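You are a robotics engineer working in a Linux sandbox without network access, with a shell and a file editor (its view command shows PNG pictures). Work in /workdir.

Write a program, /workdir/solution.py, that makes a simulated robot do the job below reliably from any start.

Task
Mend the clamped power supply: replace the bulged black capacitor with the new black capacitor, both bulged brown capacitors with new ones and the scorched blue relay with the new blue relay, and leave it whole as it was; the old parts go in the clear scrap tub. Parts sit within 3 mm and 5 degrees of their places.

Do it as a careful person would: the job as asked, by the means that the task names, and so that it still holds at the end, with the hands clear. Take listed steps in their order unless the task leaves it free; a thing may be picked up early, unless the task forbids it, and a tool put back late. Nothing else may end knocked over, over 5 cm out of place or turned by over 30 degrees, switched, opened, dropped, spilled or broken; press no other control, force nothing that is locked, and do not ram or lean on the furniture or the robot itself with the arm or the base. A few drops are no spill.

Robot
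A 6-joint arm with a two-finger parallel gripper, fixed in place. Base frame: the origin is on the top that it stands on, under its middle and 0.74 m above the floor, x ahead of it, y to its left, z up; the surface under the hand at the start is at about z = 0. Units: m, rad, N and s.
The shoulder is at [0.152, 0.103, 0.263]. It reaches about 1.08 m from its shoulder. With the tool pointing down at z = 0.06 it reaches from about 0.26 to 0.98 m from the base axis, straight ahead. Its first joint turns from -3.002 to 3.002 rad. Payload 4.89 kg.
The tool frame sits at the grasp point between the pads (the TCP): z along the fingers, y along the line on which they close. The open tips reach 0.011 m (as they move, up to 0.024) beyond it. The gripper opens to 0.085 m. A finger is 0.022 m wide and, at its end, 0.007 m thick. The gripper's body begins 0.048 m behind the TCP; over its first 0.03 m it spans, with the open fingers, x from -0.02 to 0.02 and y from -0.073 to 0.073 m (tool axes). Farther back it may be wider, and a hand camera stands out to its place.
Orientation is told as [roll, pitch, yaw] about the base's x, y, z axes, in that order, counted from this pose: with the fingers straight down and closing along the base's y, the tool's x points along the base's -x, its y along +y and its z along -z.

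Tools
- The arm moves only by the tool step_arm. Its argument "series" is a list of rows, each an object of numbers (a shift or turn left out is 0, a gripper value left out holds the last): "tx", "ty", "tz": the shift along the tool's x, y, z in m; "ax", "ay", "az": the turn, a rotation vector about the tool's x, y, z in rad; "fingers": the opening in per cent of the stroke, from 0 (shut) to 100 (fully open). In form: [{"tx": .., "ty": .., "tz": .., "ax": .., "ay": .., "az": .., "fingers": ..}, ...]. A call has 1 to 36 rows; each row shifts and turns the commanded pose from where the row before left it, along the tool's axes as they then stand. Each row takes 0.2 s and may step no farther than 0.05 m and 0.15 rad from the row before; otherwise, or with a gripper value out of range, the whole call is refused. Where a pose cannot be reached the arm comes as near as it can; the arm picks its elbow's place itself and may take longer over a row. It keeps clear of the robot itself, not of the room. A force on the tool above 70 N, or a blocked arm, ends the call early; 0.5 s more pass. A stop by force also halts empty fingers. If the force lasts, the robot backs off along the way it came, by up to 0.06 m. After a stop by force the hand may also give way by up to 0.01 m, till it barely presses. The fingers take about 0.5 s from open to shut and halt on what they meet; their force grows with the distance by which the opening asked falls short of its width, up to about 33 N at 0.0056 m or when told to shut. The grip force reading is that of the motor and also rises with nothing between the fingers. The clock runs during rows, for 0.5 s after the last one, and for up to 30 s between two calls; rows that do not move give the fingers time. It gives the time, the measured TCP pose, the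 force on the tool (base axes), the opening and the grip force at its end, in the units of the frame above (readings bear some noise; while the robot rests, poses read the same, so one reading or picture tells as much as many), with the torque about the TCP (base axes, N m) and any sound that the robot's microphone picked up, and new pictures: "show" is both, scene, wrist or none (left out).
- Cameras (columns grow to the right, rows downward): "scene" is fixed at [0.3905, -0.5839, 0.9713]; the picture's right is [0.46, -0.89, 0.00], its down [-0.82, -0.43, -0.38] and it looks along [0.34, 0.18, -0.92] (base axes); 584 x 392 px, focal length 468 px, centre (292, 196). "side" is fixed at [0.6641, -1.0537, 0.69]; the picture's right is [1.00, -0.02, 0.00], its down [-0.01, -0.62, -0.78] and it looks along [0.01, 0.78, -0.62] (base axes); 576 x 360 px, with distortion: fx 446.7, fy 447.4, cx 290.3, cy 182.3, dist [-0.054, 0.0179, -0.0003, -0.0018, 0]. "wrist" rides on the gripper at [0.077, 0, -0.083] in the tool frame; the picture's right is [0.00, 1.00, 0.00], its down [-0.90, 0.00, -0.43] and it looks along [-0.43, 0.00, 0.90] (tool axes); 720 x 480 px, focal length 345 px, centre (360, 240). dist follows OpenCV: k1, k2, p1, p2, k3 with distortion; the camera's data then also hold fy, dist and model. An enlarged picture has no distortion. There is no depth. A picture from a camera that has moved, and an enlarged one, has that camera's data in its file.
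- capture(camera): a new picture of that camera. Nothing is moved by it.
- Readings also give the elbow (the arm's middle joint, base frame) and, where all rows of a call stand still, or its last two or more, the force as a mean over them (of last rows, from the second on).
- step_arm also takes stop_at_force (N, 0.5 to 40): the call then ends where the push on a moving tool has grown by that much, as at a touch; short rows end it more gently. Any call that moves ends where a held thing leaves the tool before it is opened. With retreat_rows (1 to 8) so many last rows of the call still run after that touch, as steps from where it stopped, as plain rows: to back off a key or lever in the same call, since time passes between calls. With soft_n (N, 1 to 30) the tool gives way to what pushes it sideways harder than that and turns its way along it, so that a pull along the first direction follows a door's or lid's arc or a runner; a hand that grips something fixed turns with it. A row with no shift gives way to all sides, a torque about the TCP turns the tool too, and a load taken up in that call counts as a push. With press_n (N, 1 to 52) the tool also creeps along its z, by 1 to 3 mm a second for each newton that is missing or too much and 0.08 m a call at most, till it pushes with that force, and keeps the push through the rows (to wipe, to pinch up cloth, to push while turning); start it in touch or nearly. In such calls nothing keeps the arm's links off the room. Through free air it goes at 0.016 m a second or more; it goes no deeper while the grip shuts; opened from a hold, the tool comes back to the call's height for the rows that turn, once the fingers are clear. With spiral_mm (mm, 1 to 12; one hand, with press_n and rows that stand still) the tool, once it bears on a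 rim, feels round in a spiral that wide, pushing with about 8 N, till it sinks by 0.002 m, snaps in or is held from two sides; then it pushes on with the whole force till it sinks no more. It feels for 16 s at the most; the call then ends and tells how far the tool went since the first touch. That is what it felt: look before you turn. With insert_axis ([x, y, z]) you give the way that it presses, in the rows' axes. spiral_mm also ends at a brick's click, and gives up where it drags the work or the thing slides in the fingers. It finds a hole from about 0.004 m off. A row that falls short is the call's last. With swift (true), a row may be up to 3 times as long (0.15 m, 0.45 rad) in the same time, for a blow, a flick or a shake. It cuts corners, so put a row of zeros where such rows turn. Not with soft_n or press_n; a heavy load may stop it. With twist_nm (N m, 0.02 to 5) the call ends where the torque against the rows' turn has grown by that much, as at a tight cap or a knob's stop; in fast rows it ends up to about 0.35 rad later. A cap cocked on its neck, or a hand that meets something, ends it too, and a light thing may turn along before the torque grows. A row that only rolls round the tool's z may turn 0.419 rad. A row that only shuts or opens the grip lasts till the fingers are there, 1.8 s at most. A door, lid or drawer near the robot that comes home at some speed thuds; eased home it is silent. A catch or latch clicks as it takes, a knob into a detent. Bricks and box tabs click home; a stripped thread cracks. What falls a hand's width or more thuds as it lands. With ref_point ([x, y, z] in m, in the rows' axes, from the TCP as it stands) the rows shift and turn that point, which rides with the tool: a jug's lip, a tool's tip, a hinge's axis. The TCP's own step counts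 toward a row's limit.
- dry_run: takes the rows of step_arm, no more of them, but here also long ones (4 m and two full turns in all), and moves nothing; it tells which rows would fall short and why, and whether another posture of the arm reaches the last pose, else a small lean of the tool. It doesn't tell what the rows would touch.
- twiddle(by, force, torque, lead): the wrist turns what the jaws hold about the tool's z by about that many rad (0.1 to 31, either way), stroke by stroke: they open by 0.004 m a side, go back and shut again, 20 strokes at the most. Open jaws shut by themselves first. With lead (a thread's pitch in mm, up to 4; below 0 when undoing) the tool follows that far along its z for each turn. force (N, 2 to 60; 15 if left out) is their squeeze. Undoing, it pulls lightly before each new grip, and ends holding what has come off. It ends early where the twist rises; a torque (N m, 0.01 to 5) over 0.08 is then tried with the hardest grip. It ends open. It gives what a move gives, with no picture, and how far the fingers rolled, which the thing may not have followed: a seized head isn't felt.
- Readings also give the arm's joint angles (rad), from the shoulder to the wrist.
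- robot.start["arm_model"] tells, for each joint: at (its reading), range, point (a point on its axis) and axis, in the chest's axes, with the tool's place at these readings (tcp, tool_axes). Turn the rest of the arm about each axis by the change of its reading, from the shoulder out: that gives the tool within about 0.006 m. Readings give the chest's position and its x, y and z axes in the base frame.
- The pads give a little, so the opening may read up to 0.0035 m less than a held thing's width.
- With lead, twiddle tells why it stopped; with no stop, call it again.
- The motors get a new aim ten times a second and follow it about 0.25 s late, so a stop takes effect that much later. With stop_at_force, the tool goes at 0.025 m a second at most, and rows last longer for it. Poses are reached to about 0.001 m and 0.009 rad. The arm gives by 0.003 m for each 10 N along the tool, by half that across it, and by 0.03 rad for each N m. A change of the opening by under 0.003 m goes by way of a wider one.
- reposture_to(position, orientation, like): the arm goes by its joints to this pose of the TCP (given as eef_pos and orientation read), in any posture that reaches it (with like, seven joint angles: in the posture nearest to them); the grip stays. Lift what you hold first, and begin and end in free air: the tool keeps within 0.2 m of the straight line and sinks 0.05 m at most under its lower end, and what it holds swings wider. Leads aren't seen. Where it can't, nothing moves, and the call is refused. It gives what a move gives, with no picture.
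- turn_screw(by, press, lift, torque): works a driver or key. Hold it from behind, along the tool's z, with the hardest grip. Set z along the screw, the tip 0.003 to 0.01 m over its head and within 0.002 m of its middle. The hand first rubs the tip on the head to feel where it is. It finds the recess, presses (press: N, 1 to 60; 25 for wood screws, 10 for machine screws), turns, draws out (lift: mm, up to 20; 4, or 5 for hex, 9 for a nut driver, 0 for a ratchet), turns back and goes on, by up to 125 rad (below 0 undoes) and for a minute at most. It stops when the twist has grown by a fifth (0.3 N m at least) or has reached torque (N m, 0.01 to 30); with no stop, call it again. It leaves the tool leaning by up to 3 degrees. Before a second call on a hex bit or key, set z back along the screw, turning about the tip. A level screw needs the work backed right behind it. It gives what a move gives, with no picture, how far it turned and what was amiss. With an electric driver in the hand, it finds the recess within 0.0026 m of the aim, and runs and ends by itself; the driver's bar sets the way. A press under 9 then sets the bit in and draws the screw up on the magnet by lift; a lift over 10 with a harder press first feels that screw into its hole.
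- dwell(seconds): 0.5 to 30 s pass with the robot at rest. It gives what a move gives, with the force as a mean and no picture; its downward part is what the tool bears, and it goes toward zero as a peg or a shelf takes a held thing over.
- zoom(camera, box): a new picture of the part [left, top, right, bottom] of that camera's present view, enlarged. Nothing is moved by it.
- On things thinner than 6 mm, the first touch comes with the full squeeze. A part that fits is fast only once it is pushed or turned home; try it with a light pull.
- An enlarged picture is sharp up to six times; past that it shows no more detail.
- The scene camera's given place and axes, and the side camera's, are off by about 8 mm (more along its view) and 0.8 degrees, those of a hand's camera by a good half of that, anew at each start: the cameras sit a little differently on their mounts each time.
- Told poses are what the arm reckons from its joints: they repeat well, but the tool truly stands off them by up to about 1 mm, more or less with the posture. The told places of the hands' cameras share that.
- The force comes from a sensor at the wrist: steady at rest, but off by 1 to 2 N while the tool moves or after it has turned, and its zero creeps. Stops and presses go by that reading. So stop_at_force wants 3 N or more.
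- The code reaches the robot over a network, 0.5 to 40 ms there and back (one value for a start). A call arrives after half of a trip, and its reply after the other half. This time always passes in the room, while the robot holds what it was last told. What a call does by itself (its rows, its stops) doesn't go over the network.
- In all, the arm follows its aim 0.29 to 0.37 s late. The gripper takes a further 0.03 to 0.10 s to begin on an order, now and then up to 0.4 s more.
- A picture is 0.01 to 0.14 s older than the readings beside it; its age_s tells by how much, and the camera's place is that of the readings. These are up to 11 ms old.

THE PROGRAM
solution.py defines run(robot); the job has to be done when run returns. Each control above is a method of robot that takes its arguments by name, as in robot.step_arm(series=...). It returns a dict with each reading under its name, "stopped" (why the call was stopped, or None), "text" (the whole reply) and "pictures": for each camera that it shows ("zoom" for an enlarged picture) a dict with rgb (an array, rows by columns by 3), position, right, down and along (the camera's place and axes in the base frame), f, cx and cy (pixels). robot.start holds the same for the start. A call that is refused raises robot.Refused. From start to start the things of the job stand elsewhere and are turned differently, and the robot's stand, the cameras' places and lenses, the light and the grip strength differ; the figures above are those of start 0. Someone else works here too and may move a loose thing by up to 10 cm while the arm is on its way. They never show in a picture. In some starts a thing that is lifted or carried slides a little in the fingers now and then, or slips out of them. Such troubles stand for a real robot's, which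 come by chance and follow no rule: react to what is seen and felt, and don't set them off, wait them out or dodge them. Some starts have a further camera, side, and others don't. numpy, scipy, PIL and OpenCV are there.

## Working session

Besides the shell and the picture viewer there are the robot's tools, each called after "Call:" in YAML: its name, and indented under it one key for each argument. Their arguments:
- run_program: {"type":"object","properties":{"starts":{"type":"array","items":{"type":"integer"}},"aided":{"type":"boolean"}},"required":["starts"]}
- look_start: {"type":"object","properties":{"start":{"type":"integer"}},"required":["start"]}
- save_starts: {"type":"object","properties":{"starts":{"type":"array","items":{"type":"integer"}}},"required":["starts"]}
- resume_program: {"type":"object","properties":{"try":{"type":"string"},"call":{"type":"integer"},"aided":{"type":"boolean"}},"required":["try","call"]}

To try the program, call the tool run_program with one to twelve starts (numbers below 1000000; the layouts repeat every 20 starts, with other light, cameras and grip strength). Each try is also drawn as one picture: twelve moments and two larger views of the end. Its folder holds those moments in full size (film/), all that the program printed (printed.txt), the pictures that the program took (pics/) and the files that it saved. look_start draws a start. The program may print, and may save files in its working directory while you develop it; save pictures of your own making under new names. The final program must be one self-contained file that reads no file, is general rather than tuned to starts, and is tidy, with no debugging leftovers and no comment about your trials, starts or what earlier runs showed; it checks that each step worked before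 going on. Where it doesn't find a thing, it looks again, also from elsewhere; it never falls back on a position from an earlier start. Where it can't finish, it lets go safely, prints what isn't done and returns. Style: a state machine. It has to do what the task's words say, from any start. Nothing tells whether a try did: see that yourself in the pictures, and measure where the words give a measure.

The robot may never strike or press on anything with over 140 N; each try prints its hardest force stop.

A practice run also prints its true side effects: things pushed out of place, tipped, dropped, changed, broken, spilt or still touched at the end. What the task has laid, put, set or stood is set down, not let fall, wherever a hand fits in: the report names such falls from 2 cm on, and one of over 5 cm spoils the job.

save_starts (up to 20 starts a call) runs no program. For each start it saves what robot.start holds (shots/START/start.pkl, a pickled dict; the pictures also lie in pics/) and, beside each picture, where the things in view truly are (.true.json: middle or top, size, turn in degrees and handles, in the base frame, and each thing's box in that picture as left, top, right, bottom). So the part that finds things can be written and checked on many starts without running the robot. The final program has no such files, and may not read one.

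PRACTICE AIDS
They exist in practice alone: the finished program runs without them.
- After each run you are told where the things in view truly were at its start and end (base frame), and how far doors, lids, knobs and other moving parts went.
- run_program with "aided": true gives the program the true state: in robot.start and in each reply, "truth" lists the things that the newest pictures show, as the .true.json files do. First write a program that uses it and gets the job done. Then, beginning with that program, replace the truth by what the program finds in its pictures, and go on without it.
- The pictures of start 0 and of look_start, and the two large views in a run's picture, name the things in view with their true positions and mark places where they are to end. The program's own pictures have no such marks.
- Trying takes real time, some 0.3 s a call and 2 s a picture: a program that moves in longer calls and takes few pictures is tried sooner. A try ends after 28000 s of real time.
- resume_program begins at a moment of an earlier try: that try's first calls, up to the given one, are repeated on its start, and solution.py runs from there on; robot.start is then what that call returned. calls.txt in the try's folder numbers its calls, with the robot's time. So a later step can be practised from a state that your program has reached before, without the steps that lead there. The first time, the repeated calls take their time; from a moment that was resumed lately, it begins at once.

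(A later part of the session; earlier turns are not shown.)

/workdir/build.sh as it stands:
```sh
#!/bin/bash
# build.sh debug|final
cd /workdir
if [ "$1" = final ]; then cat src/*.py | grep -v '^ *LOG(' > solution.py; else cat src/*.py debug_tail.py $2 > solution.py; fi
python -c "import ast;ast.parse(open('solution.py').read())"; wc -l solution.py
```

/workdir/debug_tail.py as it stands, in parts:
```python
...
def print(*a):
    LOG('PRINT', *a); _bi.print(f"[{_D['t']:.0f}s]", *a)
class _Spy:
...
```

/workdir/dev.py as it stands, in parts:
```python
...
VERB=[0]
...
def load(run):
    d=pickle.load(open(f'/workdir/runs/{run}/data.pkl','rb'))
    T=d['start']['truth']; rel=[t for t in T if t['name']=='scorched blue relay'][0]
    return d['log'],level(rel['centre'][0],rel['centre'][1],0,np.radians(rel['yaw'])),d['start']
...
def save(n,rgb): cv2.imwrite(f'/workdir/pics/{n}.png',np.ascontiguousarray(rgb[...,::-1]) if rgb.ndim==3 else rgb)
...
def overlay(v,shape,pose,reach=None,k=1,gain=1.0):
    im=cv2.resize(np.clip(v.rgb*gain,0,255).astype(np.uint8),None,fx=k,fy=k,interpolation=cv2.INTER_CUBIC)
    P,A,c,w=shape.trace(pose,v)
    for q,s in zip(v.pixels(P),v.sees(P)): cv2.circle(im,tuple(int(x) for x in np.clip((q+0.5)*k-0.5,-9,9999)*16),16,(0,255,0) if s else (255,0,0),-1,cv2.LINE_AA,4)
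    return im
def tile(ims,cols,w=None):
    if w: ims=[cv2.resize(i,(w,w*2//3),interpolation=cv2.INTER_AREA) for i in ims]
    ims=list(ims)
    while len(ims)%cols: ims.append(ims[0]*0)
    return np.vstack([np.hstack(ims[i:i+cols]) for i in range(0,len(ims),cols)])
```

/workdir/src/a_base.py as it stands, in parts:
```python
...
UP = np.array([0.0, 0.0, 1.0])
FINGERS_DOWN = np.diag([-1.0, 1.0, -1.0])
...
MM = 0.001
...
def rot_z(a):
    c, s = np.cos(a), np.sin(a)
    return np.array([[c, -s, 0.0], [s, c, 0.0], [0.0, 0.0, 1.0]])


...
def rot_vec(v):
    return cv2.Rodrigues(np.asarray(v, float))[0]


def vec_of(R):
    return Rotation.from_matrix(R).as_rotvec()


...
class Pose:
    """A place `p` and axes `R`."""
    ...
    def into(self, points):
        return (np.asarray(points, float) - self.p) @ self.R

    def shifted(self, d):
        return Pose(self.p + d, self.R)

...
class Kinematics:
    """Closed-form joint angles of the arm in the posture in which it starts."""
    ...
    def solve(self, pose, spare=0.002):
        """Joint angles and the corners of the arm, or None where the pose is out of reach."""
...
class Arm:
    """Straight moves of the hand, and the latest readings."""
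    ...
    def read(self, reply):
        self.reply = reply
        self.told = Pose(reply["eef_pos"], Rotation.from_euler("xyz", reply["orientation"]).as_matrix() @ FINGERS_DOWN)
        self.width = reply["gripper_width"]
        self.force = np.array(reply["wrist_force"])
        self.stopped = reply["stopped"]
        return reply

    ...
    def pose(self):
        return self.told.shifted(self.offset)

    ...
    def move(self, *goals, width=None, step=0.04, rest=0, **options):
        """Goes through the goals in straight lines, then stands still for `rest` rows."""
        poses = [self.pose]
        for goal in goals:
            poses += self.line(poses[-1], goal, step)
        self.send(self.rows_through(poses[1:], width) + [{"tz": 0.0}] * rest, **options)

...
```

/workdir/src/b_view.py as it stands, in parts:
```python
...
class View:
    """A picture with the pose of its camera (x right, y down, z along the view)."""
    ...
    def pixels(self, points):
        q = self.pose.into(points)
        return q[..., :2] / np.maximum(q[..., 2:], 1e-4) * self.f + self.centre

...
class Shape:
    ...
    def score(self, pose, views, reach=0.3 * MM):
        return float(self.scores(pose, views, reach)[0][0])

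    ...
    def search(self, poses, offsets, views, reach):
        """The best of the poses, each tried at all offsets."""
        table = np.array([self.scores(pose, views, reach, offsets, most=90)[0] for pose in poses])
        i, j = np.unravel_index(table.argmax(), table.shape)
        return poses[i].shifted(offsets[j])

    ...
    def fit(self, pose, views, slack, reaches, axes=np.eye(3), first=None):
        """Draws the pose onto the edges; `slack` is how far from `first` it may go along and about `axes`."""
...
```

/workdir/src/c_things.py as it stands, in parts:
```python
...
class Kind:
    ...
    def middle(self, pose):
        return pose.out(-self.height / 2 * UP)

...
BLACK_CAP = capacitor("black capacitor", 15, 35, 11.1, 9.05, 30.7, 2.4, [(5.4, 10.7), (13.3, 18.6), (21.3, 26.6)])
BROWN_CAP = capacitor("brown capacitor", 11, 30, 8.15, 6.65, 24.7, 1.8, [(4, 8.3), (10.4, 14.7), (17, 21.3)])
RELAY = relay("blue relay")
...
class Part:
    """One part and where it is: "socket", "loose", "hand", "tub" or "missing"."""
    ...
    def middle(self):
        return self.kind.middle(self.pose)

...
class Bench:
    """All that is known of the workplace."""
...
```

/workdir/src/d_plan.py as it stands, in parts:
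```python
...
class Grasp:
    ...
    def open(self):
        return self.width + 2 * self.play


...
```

```bash
cd /workdir && cat > t11.py <<'E'
from dev import *
import re
run=sys.argv[1]; a,b=int(sys.argv[2]),int(sys.argv[3])
d=pickle.load(open(f'runs/{run}/data.pkl','rb'))
K=Kinematics(d['start'])
def P(r): return Pose(r["eef_pos"], Rotation.from_euler("xyz", r["orientation"]).as_matrix() @ FINGERS_DOWN)
last=P(d['start']); c=last
np.set_printoptions(precision=1,suppress=True,linewidth=220)
ql=K.solve(last)[0]; qc0=ql
for i,(n,k,r) in enumerate(d['calls']):
    if 'eef_pos' not in r: continue
    now=P(r)
    if n=='step_arm':
        m=re.search(r'stopped in row (\d+)',r['text'])
        for j,row in enumerate(k['series']):
            t=np.array([row.get(x,0.) for x in('tx','ty','tz')]); w=np.array([row.get(x,0.) for x in('ax','ay','az')],float)
            if m and j+1==int(m.group(1)):
                f=(c.into(now.p)@t)/(t@t)
                c=c@Pose(t*f,rot_vec(w*np.clip(f,0,1))); break
            c=c@Pose(t,rot_vec(w))
        qc=K.solve(c,1e-5)[0]; q=K.solve(now,1e-5)[0]
        if a<=i+1<=b: print(i+1,len(k['series']),'err',(now.p-c.p)*1e3,vec_of(now.R@c.R.T)*1e3,'dqc',np.clip((qc-qc0)*1e3,-99,99),'dq',np.clip((q-ql)*1e3,-99,99),'qe',(q-qc)*1e3,'S' if r['stopped'] else '')
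        ql,qc0=q,qc
E
python t11.py 008_start0 1 165 | awk 'NR%3==0 || NR>75'
```

```text
5 21 err [-0.6 -0.1  0.4] [ 3.5 -3.6  3. ] dqc [-99.  -90.7  99.   99.  -99.   99. ] dq [-99.  -92.4  99.   99.  -99.   99. ] qe [-2.5 -0.1 -0.7 -6.2 -3.8 -7.5] 
11 8 err [-0.5 -0.4  0.7] [ 3.8  0.4 -2.6] dqc [ 99.  -99.   99.   99.  -45.7  99. ] dq [ 99.  -99.   99.   99.  -44.3  99. ] qe [-2.4 -1.6 -1.5 -6.  -2.5  0.2] 
17 13 err [-0.4 -0.3  0.3] [ 3.6 -1.8  2.5] dqc [ 61.4 -99.   99.   99.   99.  -99. ] dq [ 59.7 -99.   99.   99.   99.  -99. ] qe [-2.7 -1.1  0.1 -2.1 -4.3 -4.8] 
23 10 err [-1.  -1.  -0.2] [-3.4 -2.7 -1.2] dqc [-99.   99.  -99.  -99.  -33.1 -99. ] dq [-99.   99.  -99.  -99.  -35.6 -99. ] qe [-1.3 -1.9  5.7  7.8  1.7 -0.4] 
29 10 err [-0.3  0.1 -0.3] [ 2.4 -1.1 -4.7] dqc [ -8.  -99.   99.   99.   -0.9  -8.5] dq [ -7.5 -99.   99.   99.   -1.6  -7.4] qe [-0.8 -0.   0.2 -1.3 -1.6  4.3] 
35 13 err [-0.2  0.8 -0.4] [-1.3  1.   2.6] dqc [ 71.4  99.  -99.  -99.    6.   68.9] dq [ 73.8  99.  -99.  -99.    9.7  65.9] qe [ 0.9 -1.4  4.1  3.   1.4 -1.8] 
41 8 err [-0.2  0.  -0.4] [-1.5 -2.2 -0.6] dqc [-99.  -99.   24.4 -99.  -99.  -99. ] dq [-99.  -99.   27.7 -99.  -99.  -99. ] qe [-0.4 -0.1  2.8  5.1 -0.7  0.3] 
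47 16 err [-1.1 -0.1 -0.3] [1.8 0.  1. ] dqc [ 99.  -99.   99.  -69.4 -36.8  99. ] dq [ 99.  -99.   99.  -69.5 -37.6  99. ] qe [-2.  -1.4  3.2  1.4 -2.  -2.9] 
52 6 err [-0.1  0.3 -0.9] [ 0.5 -2.4  0.3] dqc [-51.2 -31.4 -99.  -99.   68.  -58.7] dq [-49.1 -30.7 -99.  -99.   68.8 -52.6] qe [-0.2  2.   2.7  6.9 -1.2 -0.4] 
58 10 err [-0.4 -0.5 -0.3] [ 1.7 -1.7 -3.1] dqc [ 99.  -99.   -4.1 -99.   99.  -99. ] dq [ 99.  -99.   -4.9 -99.   99.  -99. ] qe [-2.7 -0.4  2.6  3.3 -2.2  0.4] 
64 6 err [-0.5  0.4 -0.7] [-3.8  0.9  5.7] dqc [-95.5 -25.1  26.4 -46.3  40.6 -94.9] dq [-93.2 -25.9  26.2 -46.4  44.1 -94.7] qe [ 2.   0.2  1.   2.8  4.2 -2.1] 
70 9 err [ 0.9  0.8 -0.2] [-1.4 -1.6 -3.3] dqc [-99.  99. -99. -99. -99. -99.] dq [-99.  99. -99. -99. -99. -99.] qe [ 0.9 -3.7  8.6  8.4 -2.2  4. ] 
76 13 err [ 0.1  0.7 -0.1] [-2.5 -2.9  1.2] dqc [ 67.6 -99.   99.   99.   24.7 -99. ] dq [ 68.4 -99.   99.   99.   27.6 -99. ] qe [ 0.8 -0.2  3.4  7.   0.1 -0.5] 
82 9 err [ 0.   0.6 -0.6] [ 0.6 -2.9  3.4] dqc [-99.  -99.   47.7 -99.  -99.  -99. ] dq [-99.  -99.   44.2 -99.  -99.  -99. ] qe [-0.1 -1.5  5.   4.9 -2.4 -3.6] 
88 7 err [ 0.1  0.7 -0.3] [ 2.  -1.3  3.8] dqc [ 54.3  99.  -99.  -99.   -5.8  53.3] dq [ 54.3  99.  -99.  -99.   -8.1  47. ] qe [ 0.1 -0.4  1.6  0.6 -2.3 -3.8] 
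94 9 err [-0.1  0.3 -0.5] [ 1.1 -1.   3.2] dqc [-99.  -99.   78.5 -99.  -99.  -99. ] dq [-99.  -99.   75.9 -99.  -99.  -99. ] qe [-0.2 -0.   1.4  1.3 -1.4 -3.4] 
100 21 err [-0.6  0.4 -0.4] [-0.2 -3.8  4.7] dqc [ 50.9 -99.   99.   99.   36.5  99. ] dq [ 49.5 -99.   99.   99.   32.6  99. ] qe [-1.3 -1.2  4.7  6.5 -2.4 -6. ] 
103 5 err [-0.6  0.7 -0.5] [-0.2 -6.6  7.2] dqc [  0.1 -32.   -4.7 -36.7  -0.    0.1] dq [  0.3 -31.4  -4.8 -36.2   0.    0.3] qe [-1.8 -1.2  7.  10.8 -4.3 -9.1] 
107 16 err [-0.5  1.1  0.1] [ 1.7 -1.7 -0.8] dqc [ 0.2 13.9  5.4 19.5 -1.6  0.2] dq [ 1.7 12.1  9.2 23.3  0.2  1.7] qe [ 0.1 -2.8  5.7  3.5 -2.4  0.9] S
111 19 err [ 0.1  1.  -1.1] [2.5 0.1 0.6] dqc [-99.   99.  -99.  -99.   -2.1 -99. ] dq [-99.   99.  -99.  -99.   -1.4 -99. ] qe [ 0.4 -0.1  2.5  0.6 -1.6 -0.2] 
116 1 err [ 0.1  1.4 -0.8] [4.8 5.8 6.5] dqc [ 0.2 -0.6  3.1  4.4 -0.9  2.1] dq [ 1.   1.9 -1.6  0.3 -0.   1. ] qe [  1.4   5.3 -10.7 -12.9   1.   -5.1] 
119 21 err [-0.7  0.3 -0.8] [4.  0.5 2.1] dqc [ 96.7 -99.   99.   99.   -2.3  99. ] dq [ 93.4 -99.   99.   99.   -7.   99. ] qe [-1.8  0.8  0.7 -1.5 -2.7 -3.9] 
123 11 err [-0.7  0.2  0. ] [ 3.3  2.5 -2. ] dqc [-2.6 14.6  3.2 18.8 -3.7 -2.6] dq [-1.8 11.9  1.9 13.9 -2.   0.2] qe [-1.1 -0.7 -0.6 -5.4 -0.7  0.9] S
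126 6 err [-1.2 -0.1  1.7] [ 4.6 -0.7  0.7] dqc [  0.5 -99.  -18.5 -99.    0.    0.5] dq [  0.8 -99.  -19.5 -99.    2.    0.8] qe [-3.7 -5.3  0.7 -7.3 -3.9 -4.3] 
130 1 err [-0.6  0.1  2.1] [ 2.5 -1.4  0.7] dqc [0. 0. 0. 0. 0. 0.] dq [ 0.  -0.2 -0.  -0.2  0.   0. ] qe [-1.7 -4.9  1.2 -4.4 -2.8 -2.4] 
131 5 err [-0.4  0.   2.1] [ 2.5 -1.4  0.7] dqc [  0.1 -25.7  -3.8 -29.5  -0.    0.1] dq [  0.2 -25.3  -4.6 -29.9  -0.    0.2] qe [-1.6 -4.5  0.4 -4.8 -2.8 -2.3] 
132 10 err [-0.6  0.7  3. ] [ 4.4 -5.5 -0.3] dqc [ 99.   99.  -99.  -99.   -2.7  64.2] dq [ 99.   99.  -99.  -99.   -6.6  65.2] qe [ -1.5 -10.3  13.8   5.6  -6.7  -1.2] 
134 13 err [-0.6  1.2  2.2] [ 2.4  0.  -1.3] dqc [ 0.2 48.3 27.3 73.2  3.8 -0.8] dq [ 1.9 52.2 20.7 67.   8.4  1.9] qe [ 0.2 -6.4  7.2 -0.6 -2.   1.5] 
135 16 err [-0.2  0.8 -0. ] [ 4.2 -1.9 -2.2] dqc [-1.2  6.9  9.5 19.5 -4.1 -2.1] dq [-1.9 11.   7.1 21.8 -6.6 -1.9] qe [-0.6 -2.3  4.7  1.7 -4.6  1.6] S
137 1 err [-0.3  0.9 -0.1] [ 4.2 -1.9 -2.2] dqc [0. 0. 0. 0. 0. 0.] dq [ 0.  -0.5  1.3  0.8  0.   0. ] qe [-0.5 -2.9  6.   2.5 -4.6  1.6] 
138 6 err [-0.5  1.5 -0.5] [ 4.2 -1.9 -2.2] dqc [  0.2 -45.7 -23.2 -68.9   0.    0.2] dq [  0.6 -48.  -17.4 -65.5   0.    0.6] qe [-0.1 -5.2 11.8  5.9 -4.6  2. ] 
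139 22 err [-0.8  1.2 -1.2] [ 0.1 -4.5 -7.3] dqc [-99.  -99.   99.   99.    2.1 -99. ] dq [-99.  -99.   99.   99.    3.3 -99. ] qe [-0.8 -1.9  8.7  9.7 -3.4  6.5] 
141 9 err [-1.3  1.1 -0.9] [ 0.2 -4.6 -1.6] dqc [  0.6   1.4  -3.4  -6.4  -1.1 -99. ] dq [ -0.1   0.3  -2.3  -6.3  -1.3 -99. ] qe [-1.5 -3.   9.8  9.8 -3.6  0.1] 
142 11 err [-1.6  1.1 -1.4] [ 0.3 -4.8  4.1] dqc [ 0.5 70.4  9.8 80.2  0.2  6.2] dq [-0.  71.2 10.7 81.9  0.  -0. ] qe [-1.9 -2.2 10.7 11.4 -3.7 -6.1] 
144 1 err [-1.3  1.4 -0.8] [ 0.4 -4.9  1.8] dqc [ 0.9  0.1 -1.1 -1.1  0.1  6.6] dq [ 1.4 -0.7 -1.6 -2.4  0.   9.4] qe [-1.4 -3.  10.1 10.1 -3.9 -3.2] 
145 1 err [-1.3  1.3 -0.9] [ 0.4 -4.9  1.8] dqc [0. 0. 0. 0. 0. 0.] dq [-0.1  0.3 -0.2  0.1  0.  -0.1] qe [-1.5 -2.8  9.9 10.2 -3.9 -3.3] 
146 4 err [-1.2  1.3 -1.1] [ 0.4 -4.9  1.8] dqc [  0.1 -22.2  -2.1 -24.4  -0.    0.1] dq [  0.2 -22.1  -1.9 -24.    0.    0.2] qe [-1.3 -2.7 10.2 10.5 -3.9 -3.2] 
147 25 err [-1.1  0.9 -1.1] [ 2.7 -1.2  0.3] dqc [ 78.  -99.   99.   45.4  -0.2  99. ] dq [ 78.  -99.   99.   37.9   0.9  99. ] qe [-1.3 -0.8  4.8  3.1 -2.7 -1.6] 
149 11 err [-1.   1.4 -1.1] [ 1.6 -3.7 -0.2] dqc [ 1.  63.5 17.5 83.   3.  15.6] dq [ 1.4 63.2 19.8 87.5  2.1 16.4] qe [-0.9 -1.1  7.1  7.6 -3.7 -0.7] 
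150 2 err [-0.8  1.8 -1.1] [ 0.5 -6.2 -0.6] dqc [-0.2  0.7 -2.5 -4.4  0.9 -0.7] dq [ 0.1 -0.  -0.3 -0.3  0.   0.1] qe [-0.5 -1.8  9.3 11.7 -4.6  0. ] 
151 12 err [-0.8  1.7 -0. ] [ 3.1 -4.1  0.3] dqc [-0.1  5.4  0.1  4.6  0.3 -0.2] dq [-0.4  4.1 -2.7 -2.7 -0.2 -1.4] qe [-0.9 -3.   6.4  4.3 -5.  -1.2] S
152 3 err [-0.3  1.   0.4] [ 4.9 -3.7  0.8] dqc [ 0.1 -8.9 -0.4 -7.7  1.1  0.7] dq [ -0.5  -8.3  -3.9 -12.2   0.   -0.5] qe [-1.5 -2.4  2.9 -0.2 -6.1 -2.3] 
154 2 err [-1.   1.   0.9] [ 6.5 -3.3  4.8] dqc [1.6 6.3 2.3 9.8 0.9 5.6] dq [ 0.4  4.7  3.2  7.9 -0.   0.4] qe [-2.7 -4.   3.8 -2.1 -7.  -7.5] 
155 2 err [-1.   1.6  1.2] [ 0.9 -6.9 -0.1] dqc [ 1.2  1.6 -0.9  1.9  0.9  5.2] dq [ 2.5 -0.6  4.6 11.6  2.5 11.5] qe [-1.3 -6.3  9.4  7.5 -5.4 -1.2] 
156 12 err [-1.9  1.3 -0.1] [ 0.4 -3.6 -2.2] dqc [-0.4  3.1 -1.7 -1.1 -0.7 -2.4] dq [-0.7  5.1 -1.4 -1.   2.  -0.7] qe [-1.7 -4.3  9.6  7.7 -2.7  0.5] S
157 3 err [-1.3  1.1  0.9] [-3.4 -2.4  1.8] dqc [ -0.6  -8.3  -5.1 -15.   -3.6  -5.6] dq [  1.3  -9.2  -6.4 -15.6   0.   -7.7] qe [ 0.2 -5.2  8.3  7.2  0.8 -1.6] 
159 3 err [-0.5  0.9  0.8] [ 0.6 -2.4 -1. ] dqc [-2.8  3.7  7.2  9.2 -3.4  8.4] dq [-3.3  5.5  2.9  4.1 -6.3 10.7] qe [-0.2 -3.3  4.   2.1 -2.1  0.8] 
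160 2 err [-1.1  1.4  0.8] [ 4.5 -2.4 -3.8] dqc [ 0.4 -1.8  4.2  5.1  2.9 -2.4] dq [-1.  -2.8  5.1  2.3  0.  -1. ] qe [-1.6 -4.3  4.8 -0.8 -5.   2.2] 
161 12 err [ 0.2  0.5 -0. ] [ 6.8 -2.4 -3.4] dqc [ 0.7  4.3  1.1  7.   1.7 -0.9] dq [ 0.4  8.5 -4.6  3.9  0.  -1.6] qe [-1.9 -0.1 -0.8 -3.9 -6.6  1.5] S
162 3 err [-0.9  0.8 -0. ] [ 3.5 -8.5 -4.1] dqc [  1.1 -13.    2.9  -7.4   2.9   0.3] dq [ -0.5 -16.2  11.8   5.    1.2  -0.5] qe [-3.5 -3.4  8.1  8.5 -8.3  0.7] 
164 2 err [-0.6  0.6  0.1] [ 3.7 -1.5  0.5] dqc [  3.1  10.4 -10.7  -7.1   1.9   7.9] dq [  5.2  12.3 -16.7 -16.4   6.4   5.2] qe [-1.4 -1.4  2.  -0.8 -3.8 -2. ] 
165 2 err [-0.3  0.5  0. ] [ 2.  -1.6  0.2] dqc [-2.  -1.9  6.   9.3 -4.5  2.7] dq [-1.2 -1.5  5.8 10.8 -3.3  3.8] qe [-0.7 -1.   1.8  0.6 -2.6 -0.9] 
```

```bash
cd /workdir && sed -n '143,152p' runs/008_start0/calls.txt | cut -c1-160; python - <<'E'
import pickle,numpy as np
d=pickle.load(open('runs/008_start0/data.pkl','rb'))
for t in d['start']['truth']: print({k:(np.round(v,4).tolist() if not isinstance(v,str) else v) for k,v in t.items() if k not in('box','boxes','handles')})
print()
for t in d['calls'][-2][2]['truth']: print({k:(np.round(v,4).tolist() if not isinstance(v,str) else v) for k,v in t.items() if k not in('box','boxes','handles')})
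print(d['bench'][1][0])
for i in (147,148,149,213): print(d['calls'][i][0],d['calls'][i][2]['eef_pos'],d['calls'][i][2]['orientation'])
E
```

```text
143 243.2 s zoom
144 244.2 s step_arm
145 245.2 s step_arm
146 246.8 s step_arm
147 252.5 s step_arm
148 252.5 s zoom
149 255.6 s step_arm
150 256.7 s step_arm
151 258.1 s step_arm
152 259.4 s step_arm
{'name': 'new black capacitor', 'centre': [0.761, -0.571, 0.021], 'size': [0.03, 0.03, 0.041], 'yaw': 67.0, 'tilt': 0, 'foot_top_z': [0.0, 0.041]}
{'name': 'new brown capacitor', 'centre': [0.566, -0.465, 0.018], 'size': [0.022, 0.022, 0.036], 'yaw': -167.0, 'tilt': 0, 'foot_top_z': [0.0, 0.036]}
{'name': 'new brown capacitor', 'centre': [0.631, -0.426, 0.018], 'size': [0.022, 0.022, 0.036], 'yaw': 104.0, 'tilt': 0, 'foot_top_z': [0.0, 0.036]}
{'name': 'new blue relay', 'centre': [0.531, -0.354, 0.015], 'size': [0.03, 0.016, 0.029], 'yaw': 25.0, 'tilt': 0, 'foot_top_z': [0.0, 0.029]}
{'name': 'bulged black capacitor', 'centre': [0.525, -0.239, 0.045], 'size': [0.03, 0.03, 0.041], 'yaw': -45.0, 'tilt': 0, 'foot_top_z': [0.024, 0.065]}
{'name': 'bulged brown capacitor', 'centre': [0.593, -0.315, 0.042], 'size': [0.022, 0.022, 0.036], 'yaw': -45.0, 'tilt': 0, 'foot_top_z': [0.024, 0.06]}
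{'name': 'bulged brown capacitor', 'centre': [0.616, -0.338, 0.042], 'size': [0.022, 0.022, 0.036], 'yaw': -45.0, 'tilt': 0, 'foot_top_z': [0.024, 0.06]}
{'name': 'scorched blue relay', 'centre': [0.557, -0.285, 0.04], 'size': [0.03, 0.016, 0.029], 'yaw': -45.0, 'tilt': 0, 'foot_top_z': [0.025, 0.054]}
{'name': 'tub', 'top': [0.849, -0.346, 0.004], 'size': [0.126, 0.096], 'yaw': -45.0}
{'name': 'white spacer', 'centre': [0.377, -0.123, 0.02], 'size': [0.012, 0.012, 0.012], 'yaw': -45.0, 'tilt': 0, 'foot_top_z': [0.014, 0.026]}
{'name': 'wing nut', 'centre': [0.404, -0.086, 0.023], 'size': [0.032, 0.014, 0.017], 'yaw': -45.0, 'tilt': 0, 'foot_top_z': [0.014, 0.031]}
{'name': 'black knob', 'centre': [0.436, -0.054, 0.022], 'size': [0.018, 0.018, 0.016], 'yaw': -45.0, 'tilt': 0, 'foot_top_z': [0.014, 0.03]}
{'name': 'white spacer', 'centre': [0.35, -0.095, 0.02], 'size': [0.012, 0.012, 0.012], 'yaw': -45.0, 'tilt': 0, 'foot_top_z': [0.014, 0.026]}
{'name': 'orange blade fuse', 'centre': [0.459, -0.013, 0.017], 'size': [0.019, 0.005, 0.018], 'yaw': -45.0, 'tilt': 0, 'foot_top_z': [0.008, 0.026]}
{'name': 'black heat sink', 'centre': [0.5, 0.009, 0.026], 'size': [0.036, 0.014, 0.036], 'yaw': -45.0, 'tilt': 0, 'foot_top_z': [0.009, 0.044]}
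{'name': 'brass thumb nut', 'centre': [0.368, -0.049, 0.021], 'size': [0.016, 0.016, 0.013], 'yaw': -45.0, 'tilt': 0, 'foot_top_z': [0.014, 0.027]}

{'name': 'new black capacitor', 'centre': [0.525, -0.239, 0.045], 'size': [0.03, 0.03, 0.041], 'yaw': -45.0, 'tilt': 0, 'foot_top_z': [0.025, 0.066]}
{'name': 'new brown capacitor', 'centre': [0.616, -0.338, 0.042], 'size': [0.022, 0.022, 0.036], 'yaw': -45.0, 'tilt': 0, 'foot_top_z': [0.024, 0.06]}
{'name': 'new brown capacitor', 'centre': [0.593, -0.315, 0.042], 'size': [0.022, 0.022, 0.036], 'yaw': -45.0, 'tilt': 0, 'foot_top_z': [0.024, 0.06]}
{'name': 'new blue relay', 'centre': [0.557, -0.285, 0.04], 'size': [0.03, 0.016, 0.029], 'yaw': -45.0, 'tilt': 0, 'foot_top_z': [0.025, 0.054]}
{'name': 'bulged black capacitor', 'centre': [0.81, -0.325, 0.025], 'size': [0.03, 0.03, 0.041], 'yaw': -40.0, 'tilt': 0, 'foot_top_z': [0.004, 0.045]}
{'name': 'bulged brown capacitor', 'centre': [0.875, -0.38, 0.022], 'size': [0.022, 0.022, 0.036], 'yaw': -39.0, 'tilt': 0, 'foot_top_z': [0.004, 0.04]}
{'name': 'bulged brown capacitor', 'centre': [0.865, -0.326, 0.022], 'size': [0.022, 0.022, 0.036], 'yaw': 51.0, 'tilt': 0, 'foot_top_z': [0.004, 0.04]}
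{'name': 'scorched blue relay', 'centre': [0.839, -0.358, 0.019], 'size': [0.03, 0.016, 0.029], 'yaw': -39.0, 'tilt': 0, 'foot_top_z': [0.004, 0.033]}
{'name': 'tub', 'top': [0.849, -0.346, 0.004], 'size': [0.126, 0.096], 'yaw': -45.0}
{'name': 'new parts block', 'centre': [0.746, -0.449, 0.007], 'size': [0.144, 0.096, 0.014], 'yaw': -45.0, 'tilt': 0, 'foot_top_z': [0.0, 0.014]}
{'name': 'white spacer', 'centre': [0.377, -0.123, 0.02], 'size': [0.012, 0.012, 0.012], 'yaw': -45.0, 'tilt': 0, 'foot_top_z': [0.014, 0.026]}
{'name': 'wing nut', 'centre': [0.404, -0.086, 0.023], 'size': [0.032, 0.014, 0.017], 'yaw': -45.0, 'tilt': 0, 'foot_top_z': [0.014, 0.031]}
{'name': 'white spacer', 'centre': [0.35, -0.095, 0.02], 'size': [0.012, 0.012, 0.012], 'yaw': -45.0, 'tilt': 0, 'foot_top_z': [0.014, 0.026]}
{'name': 'black knob', 'centre': [0.436, -0.054, 0.022], 'size': [0.018, 0.018, 0.016], 'yaw': -45.0, 'tilt': 0, 'foot_top_z': [0.014, 0.03]}
{'name': 'clear scrap tub', 'centre': [0.849, -0.346, 0.023], 'size': [0.14, 0.11, 0.045], 'yaw': -45.0, 'tilt': 0, 'foot_top_z': [0.0, 0.045]}
{'name': 'brass thumb nut', 'centre': [0.368, -0.049, 0.021], 'size': [0.016, 0.016, 0.013], 'yaw': -45.0, 'tilt': 0, 'foot_top_z': [0.014, 0.027]}
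('P', array([ 5.57268385e-01, -2.84928795e-01,  1.15982701e-04]), array([[ 7.07739454e-01,  7.06473542e-01, -1.03864129e-06],
       [-7.06473542e-01,  7.07739454e-01, -1.15005817e-06],
       [-7.73982486e-08,  1.54771413e-06,  1.00000000e+00]]))Traceback (most recent call last):
  File "<stdin>", line 7, in <module>
KeyError: 'eef_pos'
```

```bash
cd /workdir && python - <<'E'
import pickle,numpy as np
d=pickle.load(open('runs/008_start0/data.pkl','rb'))
for i in (146,148,149,213): print(d['calls'][i][0],d['calls'][i][2]['eef_pos'],d['calls'][i][2]['orientation'])
print(d['corr'],d['mount'])
print(d['start']['arm_model'], d['start']['chest position'])
E
cat > x1.py <<'E'
def run(robot):
    import pickle
    robot=_Spy(robot)
    d=pickle.load(open('/workdir/runs/008_start0/data.pkl','rb'))
    robot.start={**d['start'],**robot.start}
    arm=Arm(robot)
    def P(r): return Pose(r["eef_pos"], Rotation.from_euler("xyz", r["orientation"]).as_matrix() @ FINGERS_DOWN)
    a=P(d['calls'][149][2]); a=Pose(a.p-np.array([0.22,0.39,0.04])*MM, rot_vec(np.array([1.08,2.5,0.43])*MM)@a.R)
    tool=a.shifted(-9*MM*UP)
    for off in [(0,0),(1.5,0),(-1.5,0),(0,1.5),(0,-1.5),(2.5,1)]:
        t=tool.shifted(rot_z(tool.yaw)@[*off,0]*MM)
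        arm.move(t.shifted(10*MM*UP),step=4*MM,rest=1)
        arm.move(t.shifted(-2*MM*UP),step=MM,stop_at_force=4)
        print('off',off,'touch',(arm.pose.p-tool.p)@rot_z(tool.yaw)*1e3,arm.force)
        r=arm.read(robot.step_arm(series=[{'tz':0.0}]*2,press_n=14,spiral_mm=3.5,show='wrist'))
        print('   ',(arm.pose.p-tool.p)@rot_z(tool.yaw)*1e3,vec_of(arm.pose.R@tool.R.T)*1e3,arm.force,[l for l in r['text'].split('\n') if 'heard' in l or 'spiral' in l or 'stop' in l or 'felt' in l or 'touch' in l],[(t['centre'],t['yaw'],t['tilt']) for t in r['truth'] if t['name'].startswith('new brown') and t['centre'][2]>0.03])
        arm.move(arm.pose.shifted(14*MM*UP),step=3.5*MM)
E
./build.sh debug x1.py
```

```text
step_arm [0.5933, -0.3159, 0.1048] [0.0, 0.004, -0.529]
step_arm [0.5931, -0.3152, 0.068] [-0.003, 0.0, -0.544]
step_arm [0.5932, -0.3152, 0.0681] [-0.003, 0.0, -0.544]
step_arm [0.593, -0.3156, 0.0595] [0.002, -0.003, -0.784]
('P', array([-0.00055402, -0.00205207,  0.00317718]), array([[ 0.99998288,  0.00153855,  0.00564585],
       [-0.00156884,  0.99998438,  0.00536366],
       [-0.00563751, -0.00537243,  0.99996968]])) ('P', array([ 0.07754327, -0.00053662, -0.07935712]), array([[ 1.49138860e-03, -9.00286341e-01, -4.35295623e-01],
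       [ 9.99988147e-01, -6.74819173e-04,  4.82178386e-03],
       [-4.63473198e-03, -4.35297654e-01,  9.00274664e-01]]))
{'at': [-0.73147, 0.08378, 0.0, 1.72369, 1.80816, 1.57149, -0.73182], 'range': [[-2.96706, 2.96706], [-1.65806, 1.95477], [0.0, 0.0], [0.03491, 2.86234], [-1.15192, 4.76475], [-2.96706, 2.96706], [-3.05433, 3.05433]], 'point': [[0.06, 0.0, 0.0], [0.1522, 0.1027, 0.0], [0.1522, 0.1027, 0.0], [0.0911, -0.0185, 0.4235], [0.3747, -0.2731, 0.3317], [0.4596, -0.1786, 0.3317], [0.534, -0.2455, 0.2317]], 'axis': [[0.0, 0.0, 1.0], [0.668, 0.7442, 0.0], [0.0, 0.0, 0.0], [0.668, 0.7442, 0.0], [-0.668, -0.7442, 0.0], [-0.7442, 0.668, -0.0007], [0.0, -0.001, -1.0]], 'slides': [False, False, False, False, False, False, False], 'tcp': [0.534, -0.2456, 0.0897], 'tool_axes': [[-1.0, -0.0004, 0.0], [-0.0004, 1.0, -0.001], [0.0, -0.001, -1.0]]} [0.0001, -0.0001, 0.263]
1725 solution.py
```

Call:
resume_program:
  try: "008_start0"
  call: 147
  aided: true

```text
start 0: the program ran to its end; ended at 308 s after 24 calls; force stops 0; side effects: ps low2 is still touched; picture: runs/009_start0/film.png
truly, at the start (base frame, m): new black capacitor middle [0.761, -0.571, 0.021], turned 67.0 degrees; new brown capacitor middle [0.566, -0.465, 0.018], turned -167.0 degrees; new brown capacitor middle [0.631, -0.426, 0.018], turned 104.0 degrees; new blue relay middle [0.531, -0.354, 0.015], turned 25.0 degrees; bulged black capacitor middle [0.525, -0.239, 0.045], turned -45.0 degrees; bulged brown capacitor middle [0.593, -0.315, 0.042], turned -45.0 degrees; bulged brown capacitor middle [0.616, -0.338, 0.042], turned -45.0 degrees; scorched blue relay middle [0.557, -0.285, 0.04], turned -45.0 degrees; tub top [0.849, -0.346, 0.004], turned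 -45.0 degrees; white spacer middle [0.377, -0.123, 0.02], turned -45.0 degrees; wing nut middle [0.404, -0.086, 0.023], turned -45.0 degrees; black knob middle [0.436, -0.054, 0.022], turned -45.0 degrees; white spacer middle [0.35, -0.095, 0.02], turned -45.0 degrees; orange blade fuse middle [0.459, -0.013, 0.017], turned -45.0 degrees; black heat sink middle [0.5, 0.009, 0.026], turned -45.0 degrees; brass thumb nut middle [0.368, -0.049, 0.021], turned -45.0 degrees
truly, at the end (base frame, m): new black capacitor middle [0.525, -0.239, 0.045], turned -45.0 degrees; new brown capacitor middle [0.566, -0.465, 0.018], turned -167.0 degrees; new brown capacitor middle [0.593, -0.315, 0.056], turned -45.0 degrees; new blue relay middle [0.531, -0.354, 0.015], turned 25.0 degrees; bulged black capacitor middle [0.81, -0.325, 0.025], turned -40.0 degrees; bulged brown capacitor middle [0.875, -0.379, 0.022], turned -39.0 degrees; bulged brown capacitor middle [0.616, -0.338, 0.042], turned -45.0 degrees; scorched blue relay middle [0.557, -0.285, 0.04], turned -45.0 degrees; tub top [0.849, -0.346, 0.004], turned -45.0 degrees; new parts block middle [0.746, -0.449, 0.007], turned -45.0 degrees; clear scrap tub middle [0.849, -0.346, 0.023], turned -45.0 degrees; white spacer middle [0.377, -0.123, 0.02], turned -45.0 degrees; wing nut middle [0.404, -0.086, 0.023], turned -45.0 degrees; black knob middle [0.436, -0.054, 0.022], turned -45.0 degrees; white spacer middle [0.35, -0.095, 0.02], turned -45.0 degrees; orange blade fuse middle [0.459, -0.013, 0.017], turned -45.0 degrees
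[257s] off (0, 0) touch [-0.44  0.19  5.94] [ 0.  -0.1  0.7]
[261s]     [-0.36  0.24  0.64] [-3.31 -2.33  2.57] [-0.1 -0.2  1. ] ['the tool went since the first touch: [-0.0002, 0.0002, -0.0049]', 'heard: snap', 'stopped in row 2: it sank and bears again, or is held from two sides; the commanded pose is now the measured one'] [([0.593, -0.315, 0.042], -45.0, 0)]
[266s] off (1.5, 0) touch [1.24 0.5  6.74] [-0.3 -0.4  0.7]
[270s]     [-0.34  0.02  0.54] [5.1  1.96 9.55] [-0.1  0.   1.3] ['the tool went since the first touch: [-0.0016, 0.0004, -0.0059]', 'heard: snap', 'stopped in row 2: it sank and bears again, or is held from two sides; the commanded pose is now the measured one'] [([0.593, -0.315, 0.042], -45.0, 1)]
[275s] off (-1.5, 0) touch [-0.53  0.14  5.74] [0.7 0.4 0.4]
[278s]     [-0.54  0.36  0.74] [-3.82 -3.19  4.57] [ 0.9 -0.4  1.2] ['the tool went since the first touch: [0.0001, -0.0001, -0.0042]', 'heard: snap', 'stopped in row 2: it sank and bears again, or is held from two sides; the commanded pose is now the measured one'] [([0.593, -0.315, 0.042], -45.0, 0)]
[283s] off (0, 1.5) touch [-0.43  0.55  7.44] [-0.5 -0.8 -0.8]
[286s]     [-0.49  0.27  0.44] [-0.57 -7.48  2.57] [-0.5 -0.7  0.3] ['the tool went since the first touch: [-0.0003, 0.0, -0.0045]', 'heard: snap', 'stopped in row 2: it sank and bears again, or is held from two sides; the commanded pose is now the measured one'] [([0.593, -0.315, 0.042], -45.0, 0)]
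[290s] off (0, -1.5) touch [ 0.32 -1.46  6.44] [ 0.3 -0.1  0.7]
[295s]     [-0.12  0.04  0.74] [ 4.76 -2.51  4.56] [ 0.6 -0.4  0.8] ['the tool went since the first touch: [0.0002, 0.0015, -0.0058]', 'heard: snap', 'stopped in row 2: it sank and bears again, or is held from two sides; the commanded pose is now the measured one'] [([0.593, -0.315, 0.042], -45.0, 1)]
[300s] off (2.5, 1) touch [2.88 0.68 6.54] [0.6 0.1 1. ]
[307s]     [-0.15  0.48  0.64] [-2.62  0.75  9.58] [ 0.5 -0.3  0.7] ['the tool went since the first touch: [-0.0029, 0.0013, -0.0059]', 'heard: snap', 'stopped in row 2: it sank and bears again, or is held from two sides; the commanded pose is now the measured one'] [([0.593, -0.315, 0.042], -45.0, 1)]
```

```bash
cd /workdir && grep -n '' runs/008_start0/log.txt | sed -n 1,75p | cut -c1-230
```

```text
1:[0s c0 p0] STATE locate None
2:[1s c2 p1] STATE calibrate None
3:[30s c18 p9] calib [-0.55 -2.05  3.18] [-5.37  5.64 -1.55] 0.15829986928720197 [4, 5, 4, 6, 5, 6, 6]
4:[30s c18 p9] STATE survey None
5:[47s c30 p15] furniture (250, 163) [250. 161.   0.] 6 0.35
6:[47s c30 p15] furniture (250, 18) [250.  18.  -0.] 0 0.96
7:[47s c30 p15] furniture (100, 280) [198. 282.   0.] 0 0.47
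8:[47s c30 p15] places [[28.0, -66.0], [346.0, -54.0], [152.0, -44.0], [132.0, -122.0], [-186.0, 226.0], [-186.0, 174.0], [-186.0, 248.0], [-186.0, 138.0], [-186.0, 98.0]]
9:[54s c34 p17] hyp brown capacitor [0. 0. 1.] -73 0.1
10:[54s c34 p17] hyp blue relay [0. 0. 1.] 200 0.83
11:[54s c34 p17] hyp blue relay [-1.  0.  0.] 39 0.53
12:[54s c34 p17] hyp blue relay [-0.  1.  0.] -46 0.19
13:[54s c34 p17] hyp blue relay [1. 0. 0.] -18 0.34
14:[54s c34 p17] hyp blue relay [ 0. -1.  0.] -46 0.19
15:[54s c34 p17] hyp blue relay [-0.  0. -1.] 19 0.49
16:[54s c34 p17] spoilt blue relay [[0.38999998569488525, 0.7099999785423279], [0.9399999976158142, 0.8700000047683716]]
17:[54s c34 p17] found new blue relay loose [ 30.4 -66.5  17. ] ax[0.0, 0.0, 1.0] yaw69.9 TRUE new  d[ 0.8  0.5 -0.4] dyaw-0.0 tilt0
18:[62s c38 p19] hyp black capacitor [0. 0. 1.] 182 0.9
19:[62s c38 p19] hyp black capacitor [-1.  0.  0.] -39 0.08
20:[62s c38 p19] hyp black capacitor [-0.  0. -1.] -30 0.18
21:[62s c38 p19] hyp brown capacitor [0. 0. 1.] -66 0.14
22:[62s c38 p19] hyp brown capacitor [-1.  0.  0.] -47 0.14
23:[62s c38 p19] spoilt black capacitor [[0.05999999865889549, 0.05999999865889549], [0.0, 0.0]]
24:[62s c38 p19] found new black capacitor loose [346.7 -58.3  23.5] ax[-0.0, 0.001, 1.0] yaw112.2 TRUE new  d[ 0.4 -0.2 -0.4] dyaw0.3 tilt0
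25:[67s c42 p21] hyp brown capacitor [0. 0. 1.] 37 0.55
26:[67s c42 p21] hyp brown capacitor [-1.  0.  0.] -25 0.2
27:[67s c42 p21] hyp brown capacitor [-0.  0. -1.] -24 0.13
28:[72s c46 p23] hyp brown capacitor [0. 0. 1.] 127 0.87
29:[72s c46 p23] hyp brown capacitor [-1.  0.  0.] -26 0.14
30:[72s c46 p23] hyp brown capacitor [-0.  0. -1.] -18 0.21
31:[72s c46 p23] spoilt brown capacitor [[0.0, 0.0], [0.03999999910593033, 0.029999999329447746]]
32:[72s c46 p23] found new brown capacitor loose [ 133.7 -120.9   21.1] ax[-0.0, -0.0, 1.0] yaw-121.9 TRUE new  d[ 0.5 -0.   0.2] dyaw0.1 tilt0
33:[107s c67 p33] STATE comb None
34:[114s c71 p35] hyp brown capacitor [-1.  0.  0.] -23 0.21
35:[119s c75 p37] hyp brown capacitor [-1.  0.  0.] 2 0.42
36:[133s c83 p41] hyp brown capacitor [-1.  0.  0.] -10 0.32
37:[139s c87 p43] hyp brown capacitor [-1.  0.  0.] -12 0.3
38:[144s c91 p45] hyp brown capacitor [-1.  0.  0.] -2 0.39
39:[156s c99 p49] hyp brown capacitor [0. 0. 1.] 92 0.78
40:[156s c99 p49] hyp brown capacitor [-1.  0.  0.] -26 0.19
41:[156s c99 p49] hyp brown capacitor [-0.  0. -1.] -11 0.28
42:[156s c99 p49] spoilt brown capacitor [[0.0, 0.0], [0.0, 0.0]]
43:[156s c99 p49] found new brown capacitor loose [152.  -47.9  21. ] ax[0.0, 0.0, 1.0] yaw149.1 TRUE new  d[ 0.  -0.2  0.1] dyaw0.1 tilt0
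44:[156s c99 p49] STATE choose None
45:[156s c99 p49] STATE take old black capacitor
46:[156s c99 p49] grasp 30 6 0 False [-0.   -0.   -6.62]
47:[168s c103 p49] heard ['heard: pop']
48:[168s c103 p49] lifted 0.03 [ 0.3  0.  -1.1] True
49:[168s c103 p49] STATE scrap old black capacitor
50:[171s c105 p50] tub 0.64 3.0
51:[177s c107 p50] set down [0.13 0.43 0.11] [ 0.3 -0.4  0.6] True
52:[177s c108 p51] tub 0.29 3.8
53:[181s c110 p51] STATE choose old black capacitor
54:[181s c110 p51] STATE take new black capacitor
55:[181s c110 p51] grasp 30 6 0 True [-0.01  0.   -6.62]
56:[186s c112 p52] follow black capacitor 0.86
57:[186s c112 p52] spoilt black capacitor [[0.07999999821186066, 0.07999999821186066]]
58:[186s c112 p52] sighted [346.8 -58.4  23.5] ax[-0.0, 0.001, 1.0] yaw112.2 TRUE new  d[ 0.5 -0.3 -0.3] dyaw0.3 tilt0
59:[186s c112 p52] grasp 30 6 0 True [-0.01  0.   -6.62]
60:[191s c115 p53] follow black capacitor 0.83
61:[191s c115 p53] spoilt black capacitor [[0.05999999865889549, 0.05999999865889549]]
62:[191s c115 p53] sighted [346.7 -58.3  23.6] ax[-0.001, 0.001, 1.0] yaw112.2 TRUE new  d[ 0.5 -0.2 -0.3] dyaw0.3 tilt0
63:[191s c115 p53] centre [-0.04  0.12  0.03]
64:[194s c118 p53] lifted 0.03 [ 0.3 -0.1 -0.6] False
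65:[194s c118 p53] STATE insert new black capacitor
66:[199s c120 p54]   inhand [-0.06  0.15 -0.01] [ 0.03 -0.01  0.24] 0.78 0.44
67:[199s c120 p54]   inhand [ 0.29  0.29 -0.65] [ 0.53 -0.1   0.15] 0.88 0.81
68:[199s c120 p54]   inhand [ 0.29  0.29 -0.65] [ 0.53 -0.1   0.15] 0.88 0.81
69:[199s c120 p54] held [-54.4   9.5  93.2] ax[0.001, 0.005, 1.0] yaw-0.1 TRUE new  d[0.5 0.3 0.3] dyaw-0.1 tilt0
70:[199s c120 p54] socket [0.12 0.21 0.  ] 0.95 68.05291082442122
71:[203s c122 p54] aim [ 0.29  0.63 -0.42] [-2.55  4.   -0.02]
72:[206s c123 p54] press 3.38 [ 0.7 -0.5 -0.4] False True
73:[208s c124 p54] heard ['heard: snap']
74:[208s c124 p54] press 1.48 [ 1.7 -0.2 -5.1] True True
75:[212s c126 p54] STATE check new black capacitor
```

```bash
cd /workdir && cat >> dev.py <<'E'
KINDS={k.name:k for k in (BLACK_CAP,BROWN_CAP,RELAY)}
class Run:
    def __init__(s,name):
        s.d=pickle.load(open(glob.glob(f'/workdir/runs/{name}*/data.pkl')[0],'rb')); s.calls=s.d['calls']
    def view(s,i):
        p=dict(list(s.calls[i][2]['pictures'].values())[0]); p['rgb']=cv2.imdecode(p['rgb'],1); return View(p,s.un(s.d['corr']))
    def un(s,a):
        if isinstance(a,tuple) and a:
            if a[0]=='V':
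                v=s.view(a[1]); v.pose=Pose(a[2],a[3]); v.mask=cv2.imdecode(a[4],0).astype(np.float32); return v
            if a[0]=='P': return Pose(a[1],a[2])
            if a[0]=='K': return KINDS[a[1]]
            if a[0]=='S': return globals()[a[1]]
            if a[0]=='B':
                st,tub,bl,card=s.un(a[1]); b=Bench(st); b.tub,b.block,b.card=tub,bl,card
                b.parts=[Part(KINDS[k],o,w,s.un(p)) for k,o,w,p in a[2]]; return b
        if isinstance(a,list): return [s.un(x) for x in a]
        return a
    def recs(s,name,call=None):
        for n,c,a,r in s.d['rec']:
            if n==name and (call is None or c==call): yield c,s.un(a),s.un(r)
E
cat > t12.py <<'E'
from dev import *
R=Run('008'); VERB[0]=1
for c,a,r in R.recs('recognise',42):
    k,p=r
    print([k.whole.score(p,[v]) for v in a[0]], a[4].station.into(p.p))
    save('a',tile([overlay(v,k.whole,p) for v in a[0]],2))
E
python t12.py
```

```text
[0.24174133540397336, 0.8426770478324827] [ 0.1523 -0.0474  0.036 ]
```

View /workdir/pics/a.png

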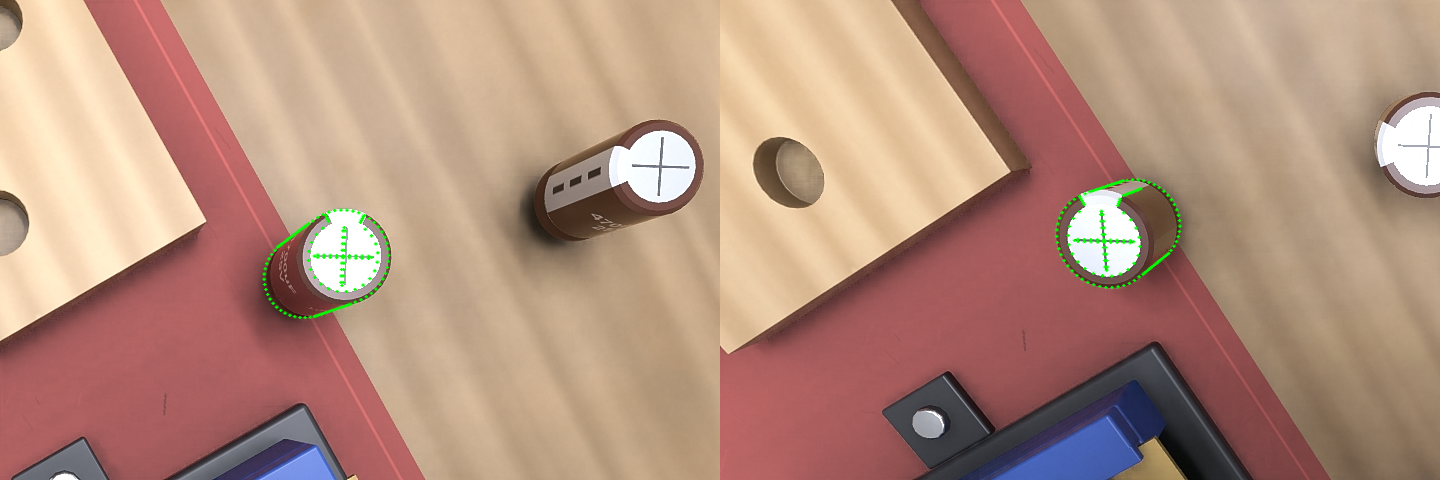

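```bash
cd /workdir && cat > t12.py <<'E'
from dev import *
R=Run('008'); VERB[0]=1
for c,a,r in R.recs('recognise',42):
    k,p=r; V=a[0]; S=a[4].station
    ims=[]
    for v in V:
        q=k.whole.fit(p,[v],[2*MM,2*MM,1e-5,1e-4,1e-4,0.05],[MM,0.6*MM,0.4*MM,0.4*MM])
        print(S.into(q.p)*1e3,k.whole.score(q,[v]), S.into(v.pose.p)*1e3, np.degrees(v.pose.yaw))
        c=v.pixels(k.middle(p)).astype(int)
        for pp in (p,q):
            ims.append(overlay(v,k.whole,pp,k=3)[3*(c[1]-80):3*(c[1]+80),3*(c[0]-80):3*(c[0]+80)])
    save('a',tile(ims,4))
for i in range(37,42): print(R.calls[i][0],R.calls[i][2].get('time_s'),R.calls[i][2].get('eef_pos'),R.calls[i][2].get('orientation'),[(p['position'],p.get('age_s')) for p in R.calls[i][2]['pictures'].values()], len(R.calls[i][1].get('series',[])))
E
python t12.py
```

```text
[151.9665 -47.9258  36.0154] 0.796147501401894 [154.6223  21.9758 205.924 ] 15.028836948116064
[152.2871 -47.3645  36.0154] 0.8412580063022204 [ 149.362  -109.7054  206.9052] 15.204725832269158
zoom None None None [(array([ 0.8114, -0.5226,  0.2105]), 0.022)] 0
step_arm 65.0 [0.6705, -0.3402, 0.1029] [0.002, 0.402, 1.834] [] 9
zoom None None None [(array([ 0.6812, -0.3769,  0.2093]), 0.015)] 0
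step_arm 67.3 [0.5664, -0.4019, 0.1204] [-0.003, 0.103, 1.834] [] 8
zoom None None None [(array([ 0.5847, -0.4674,  0.2107]), 0.019)] 0
```

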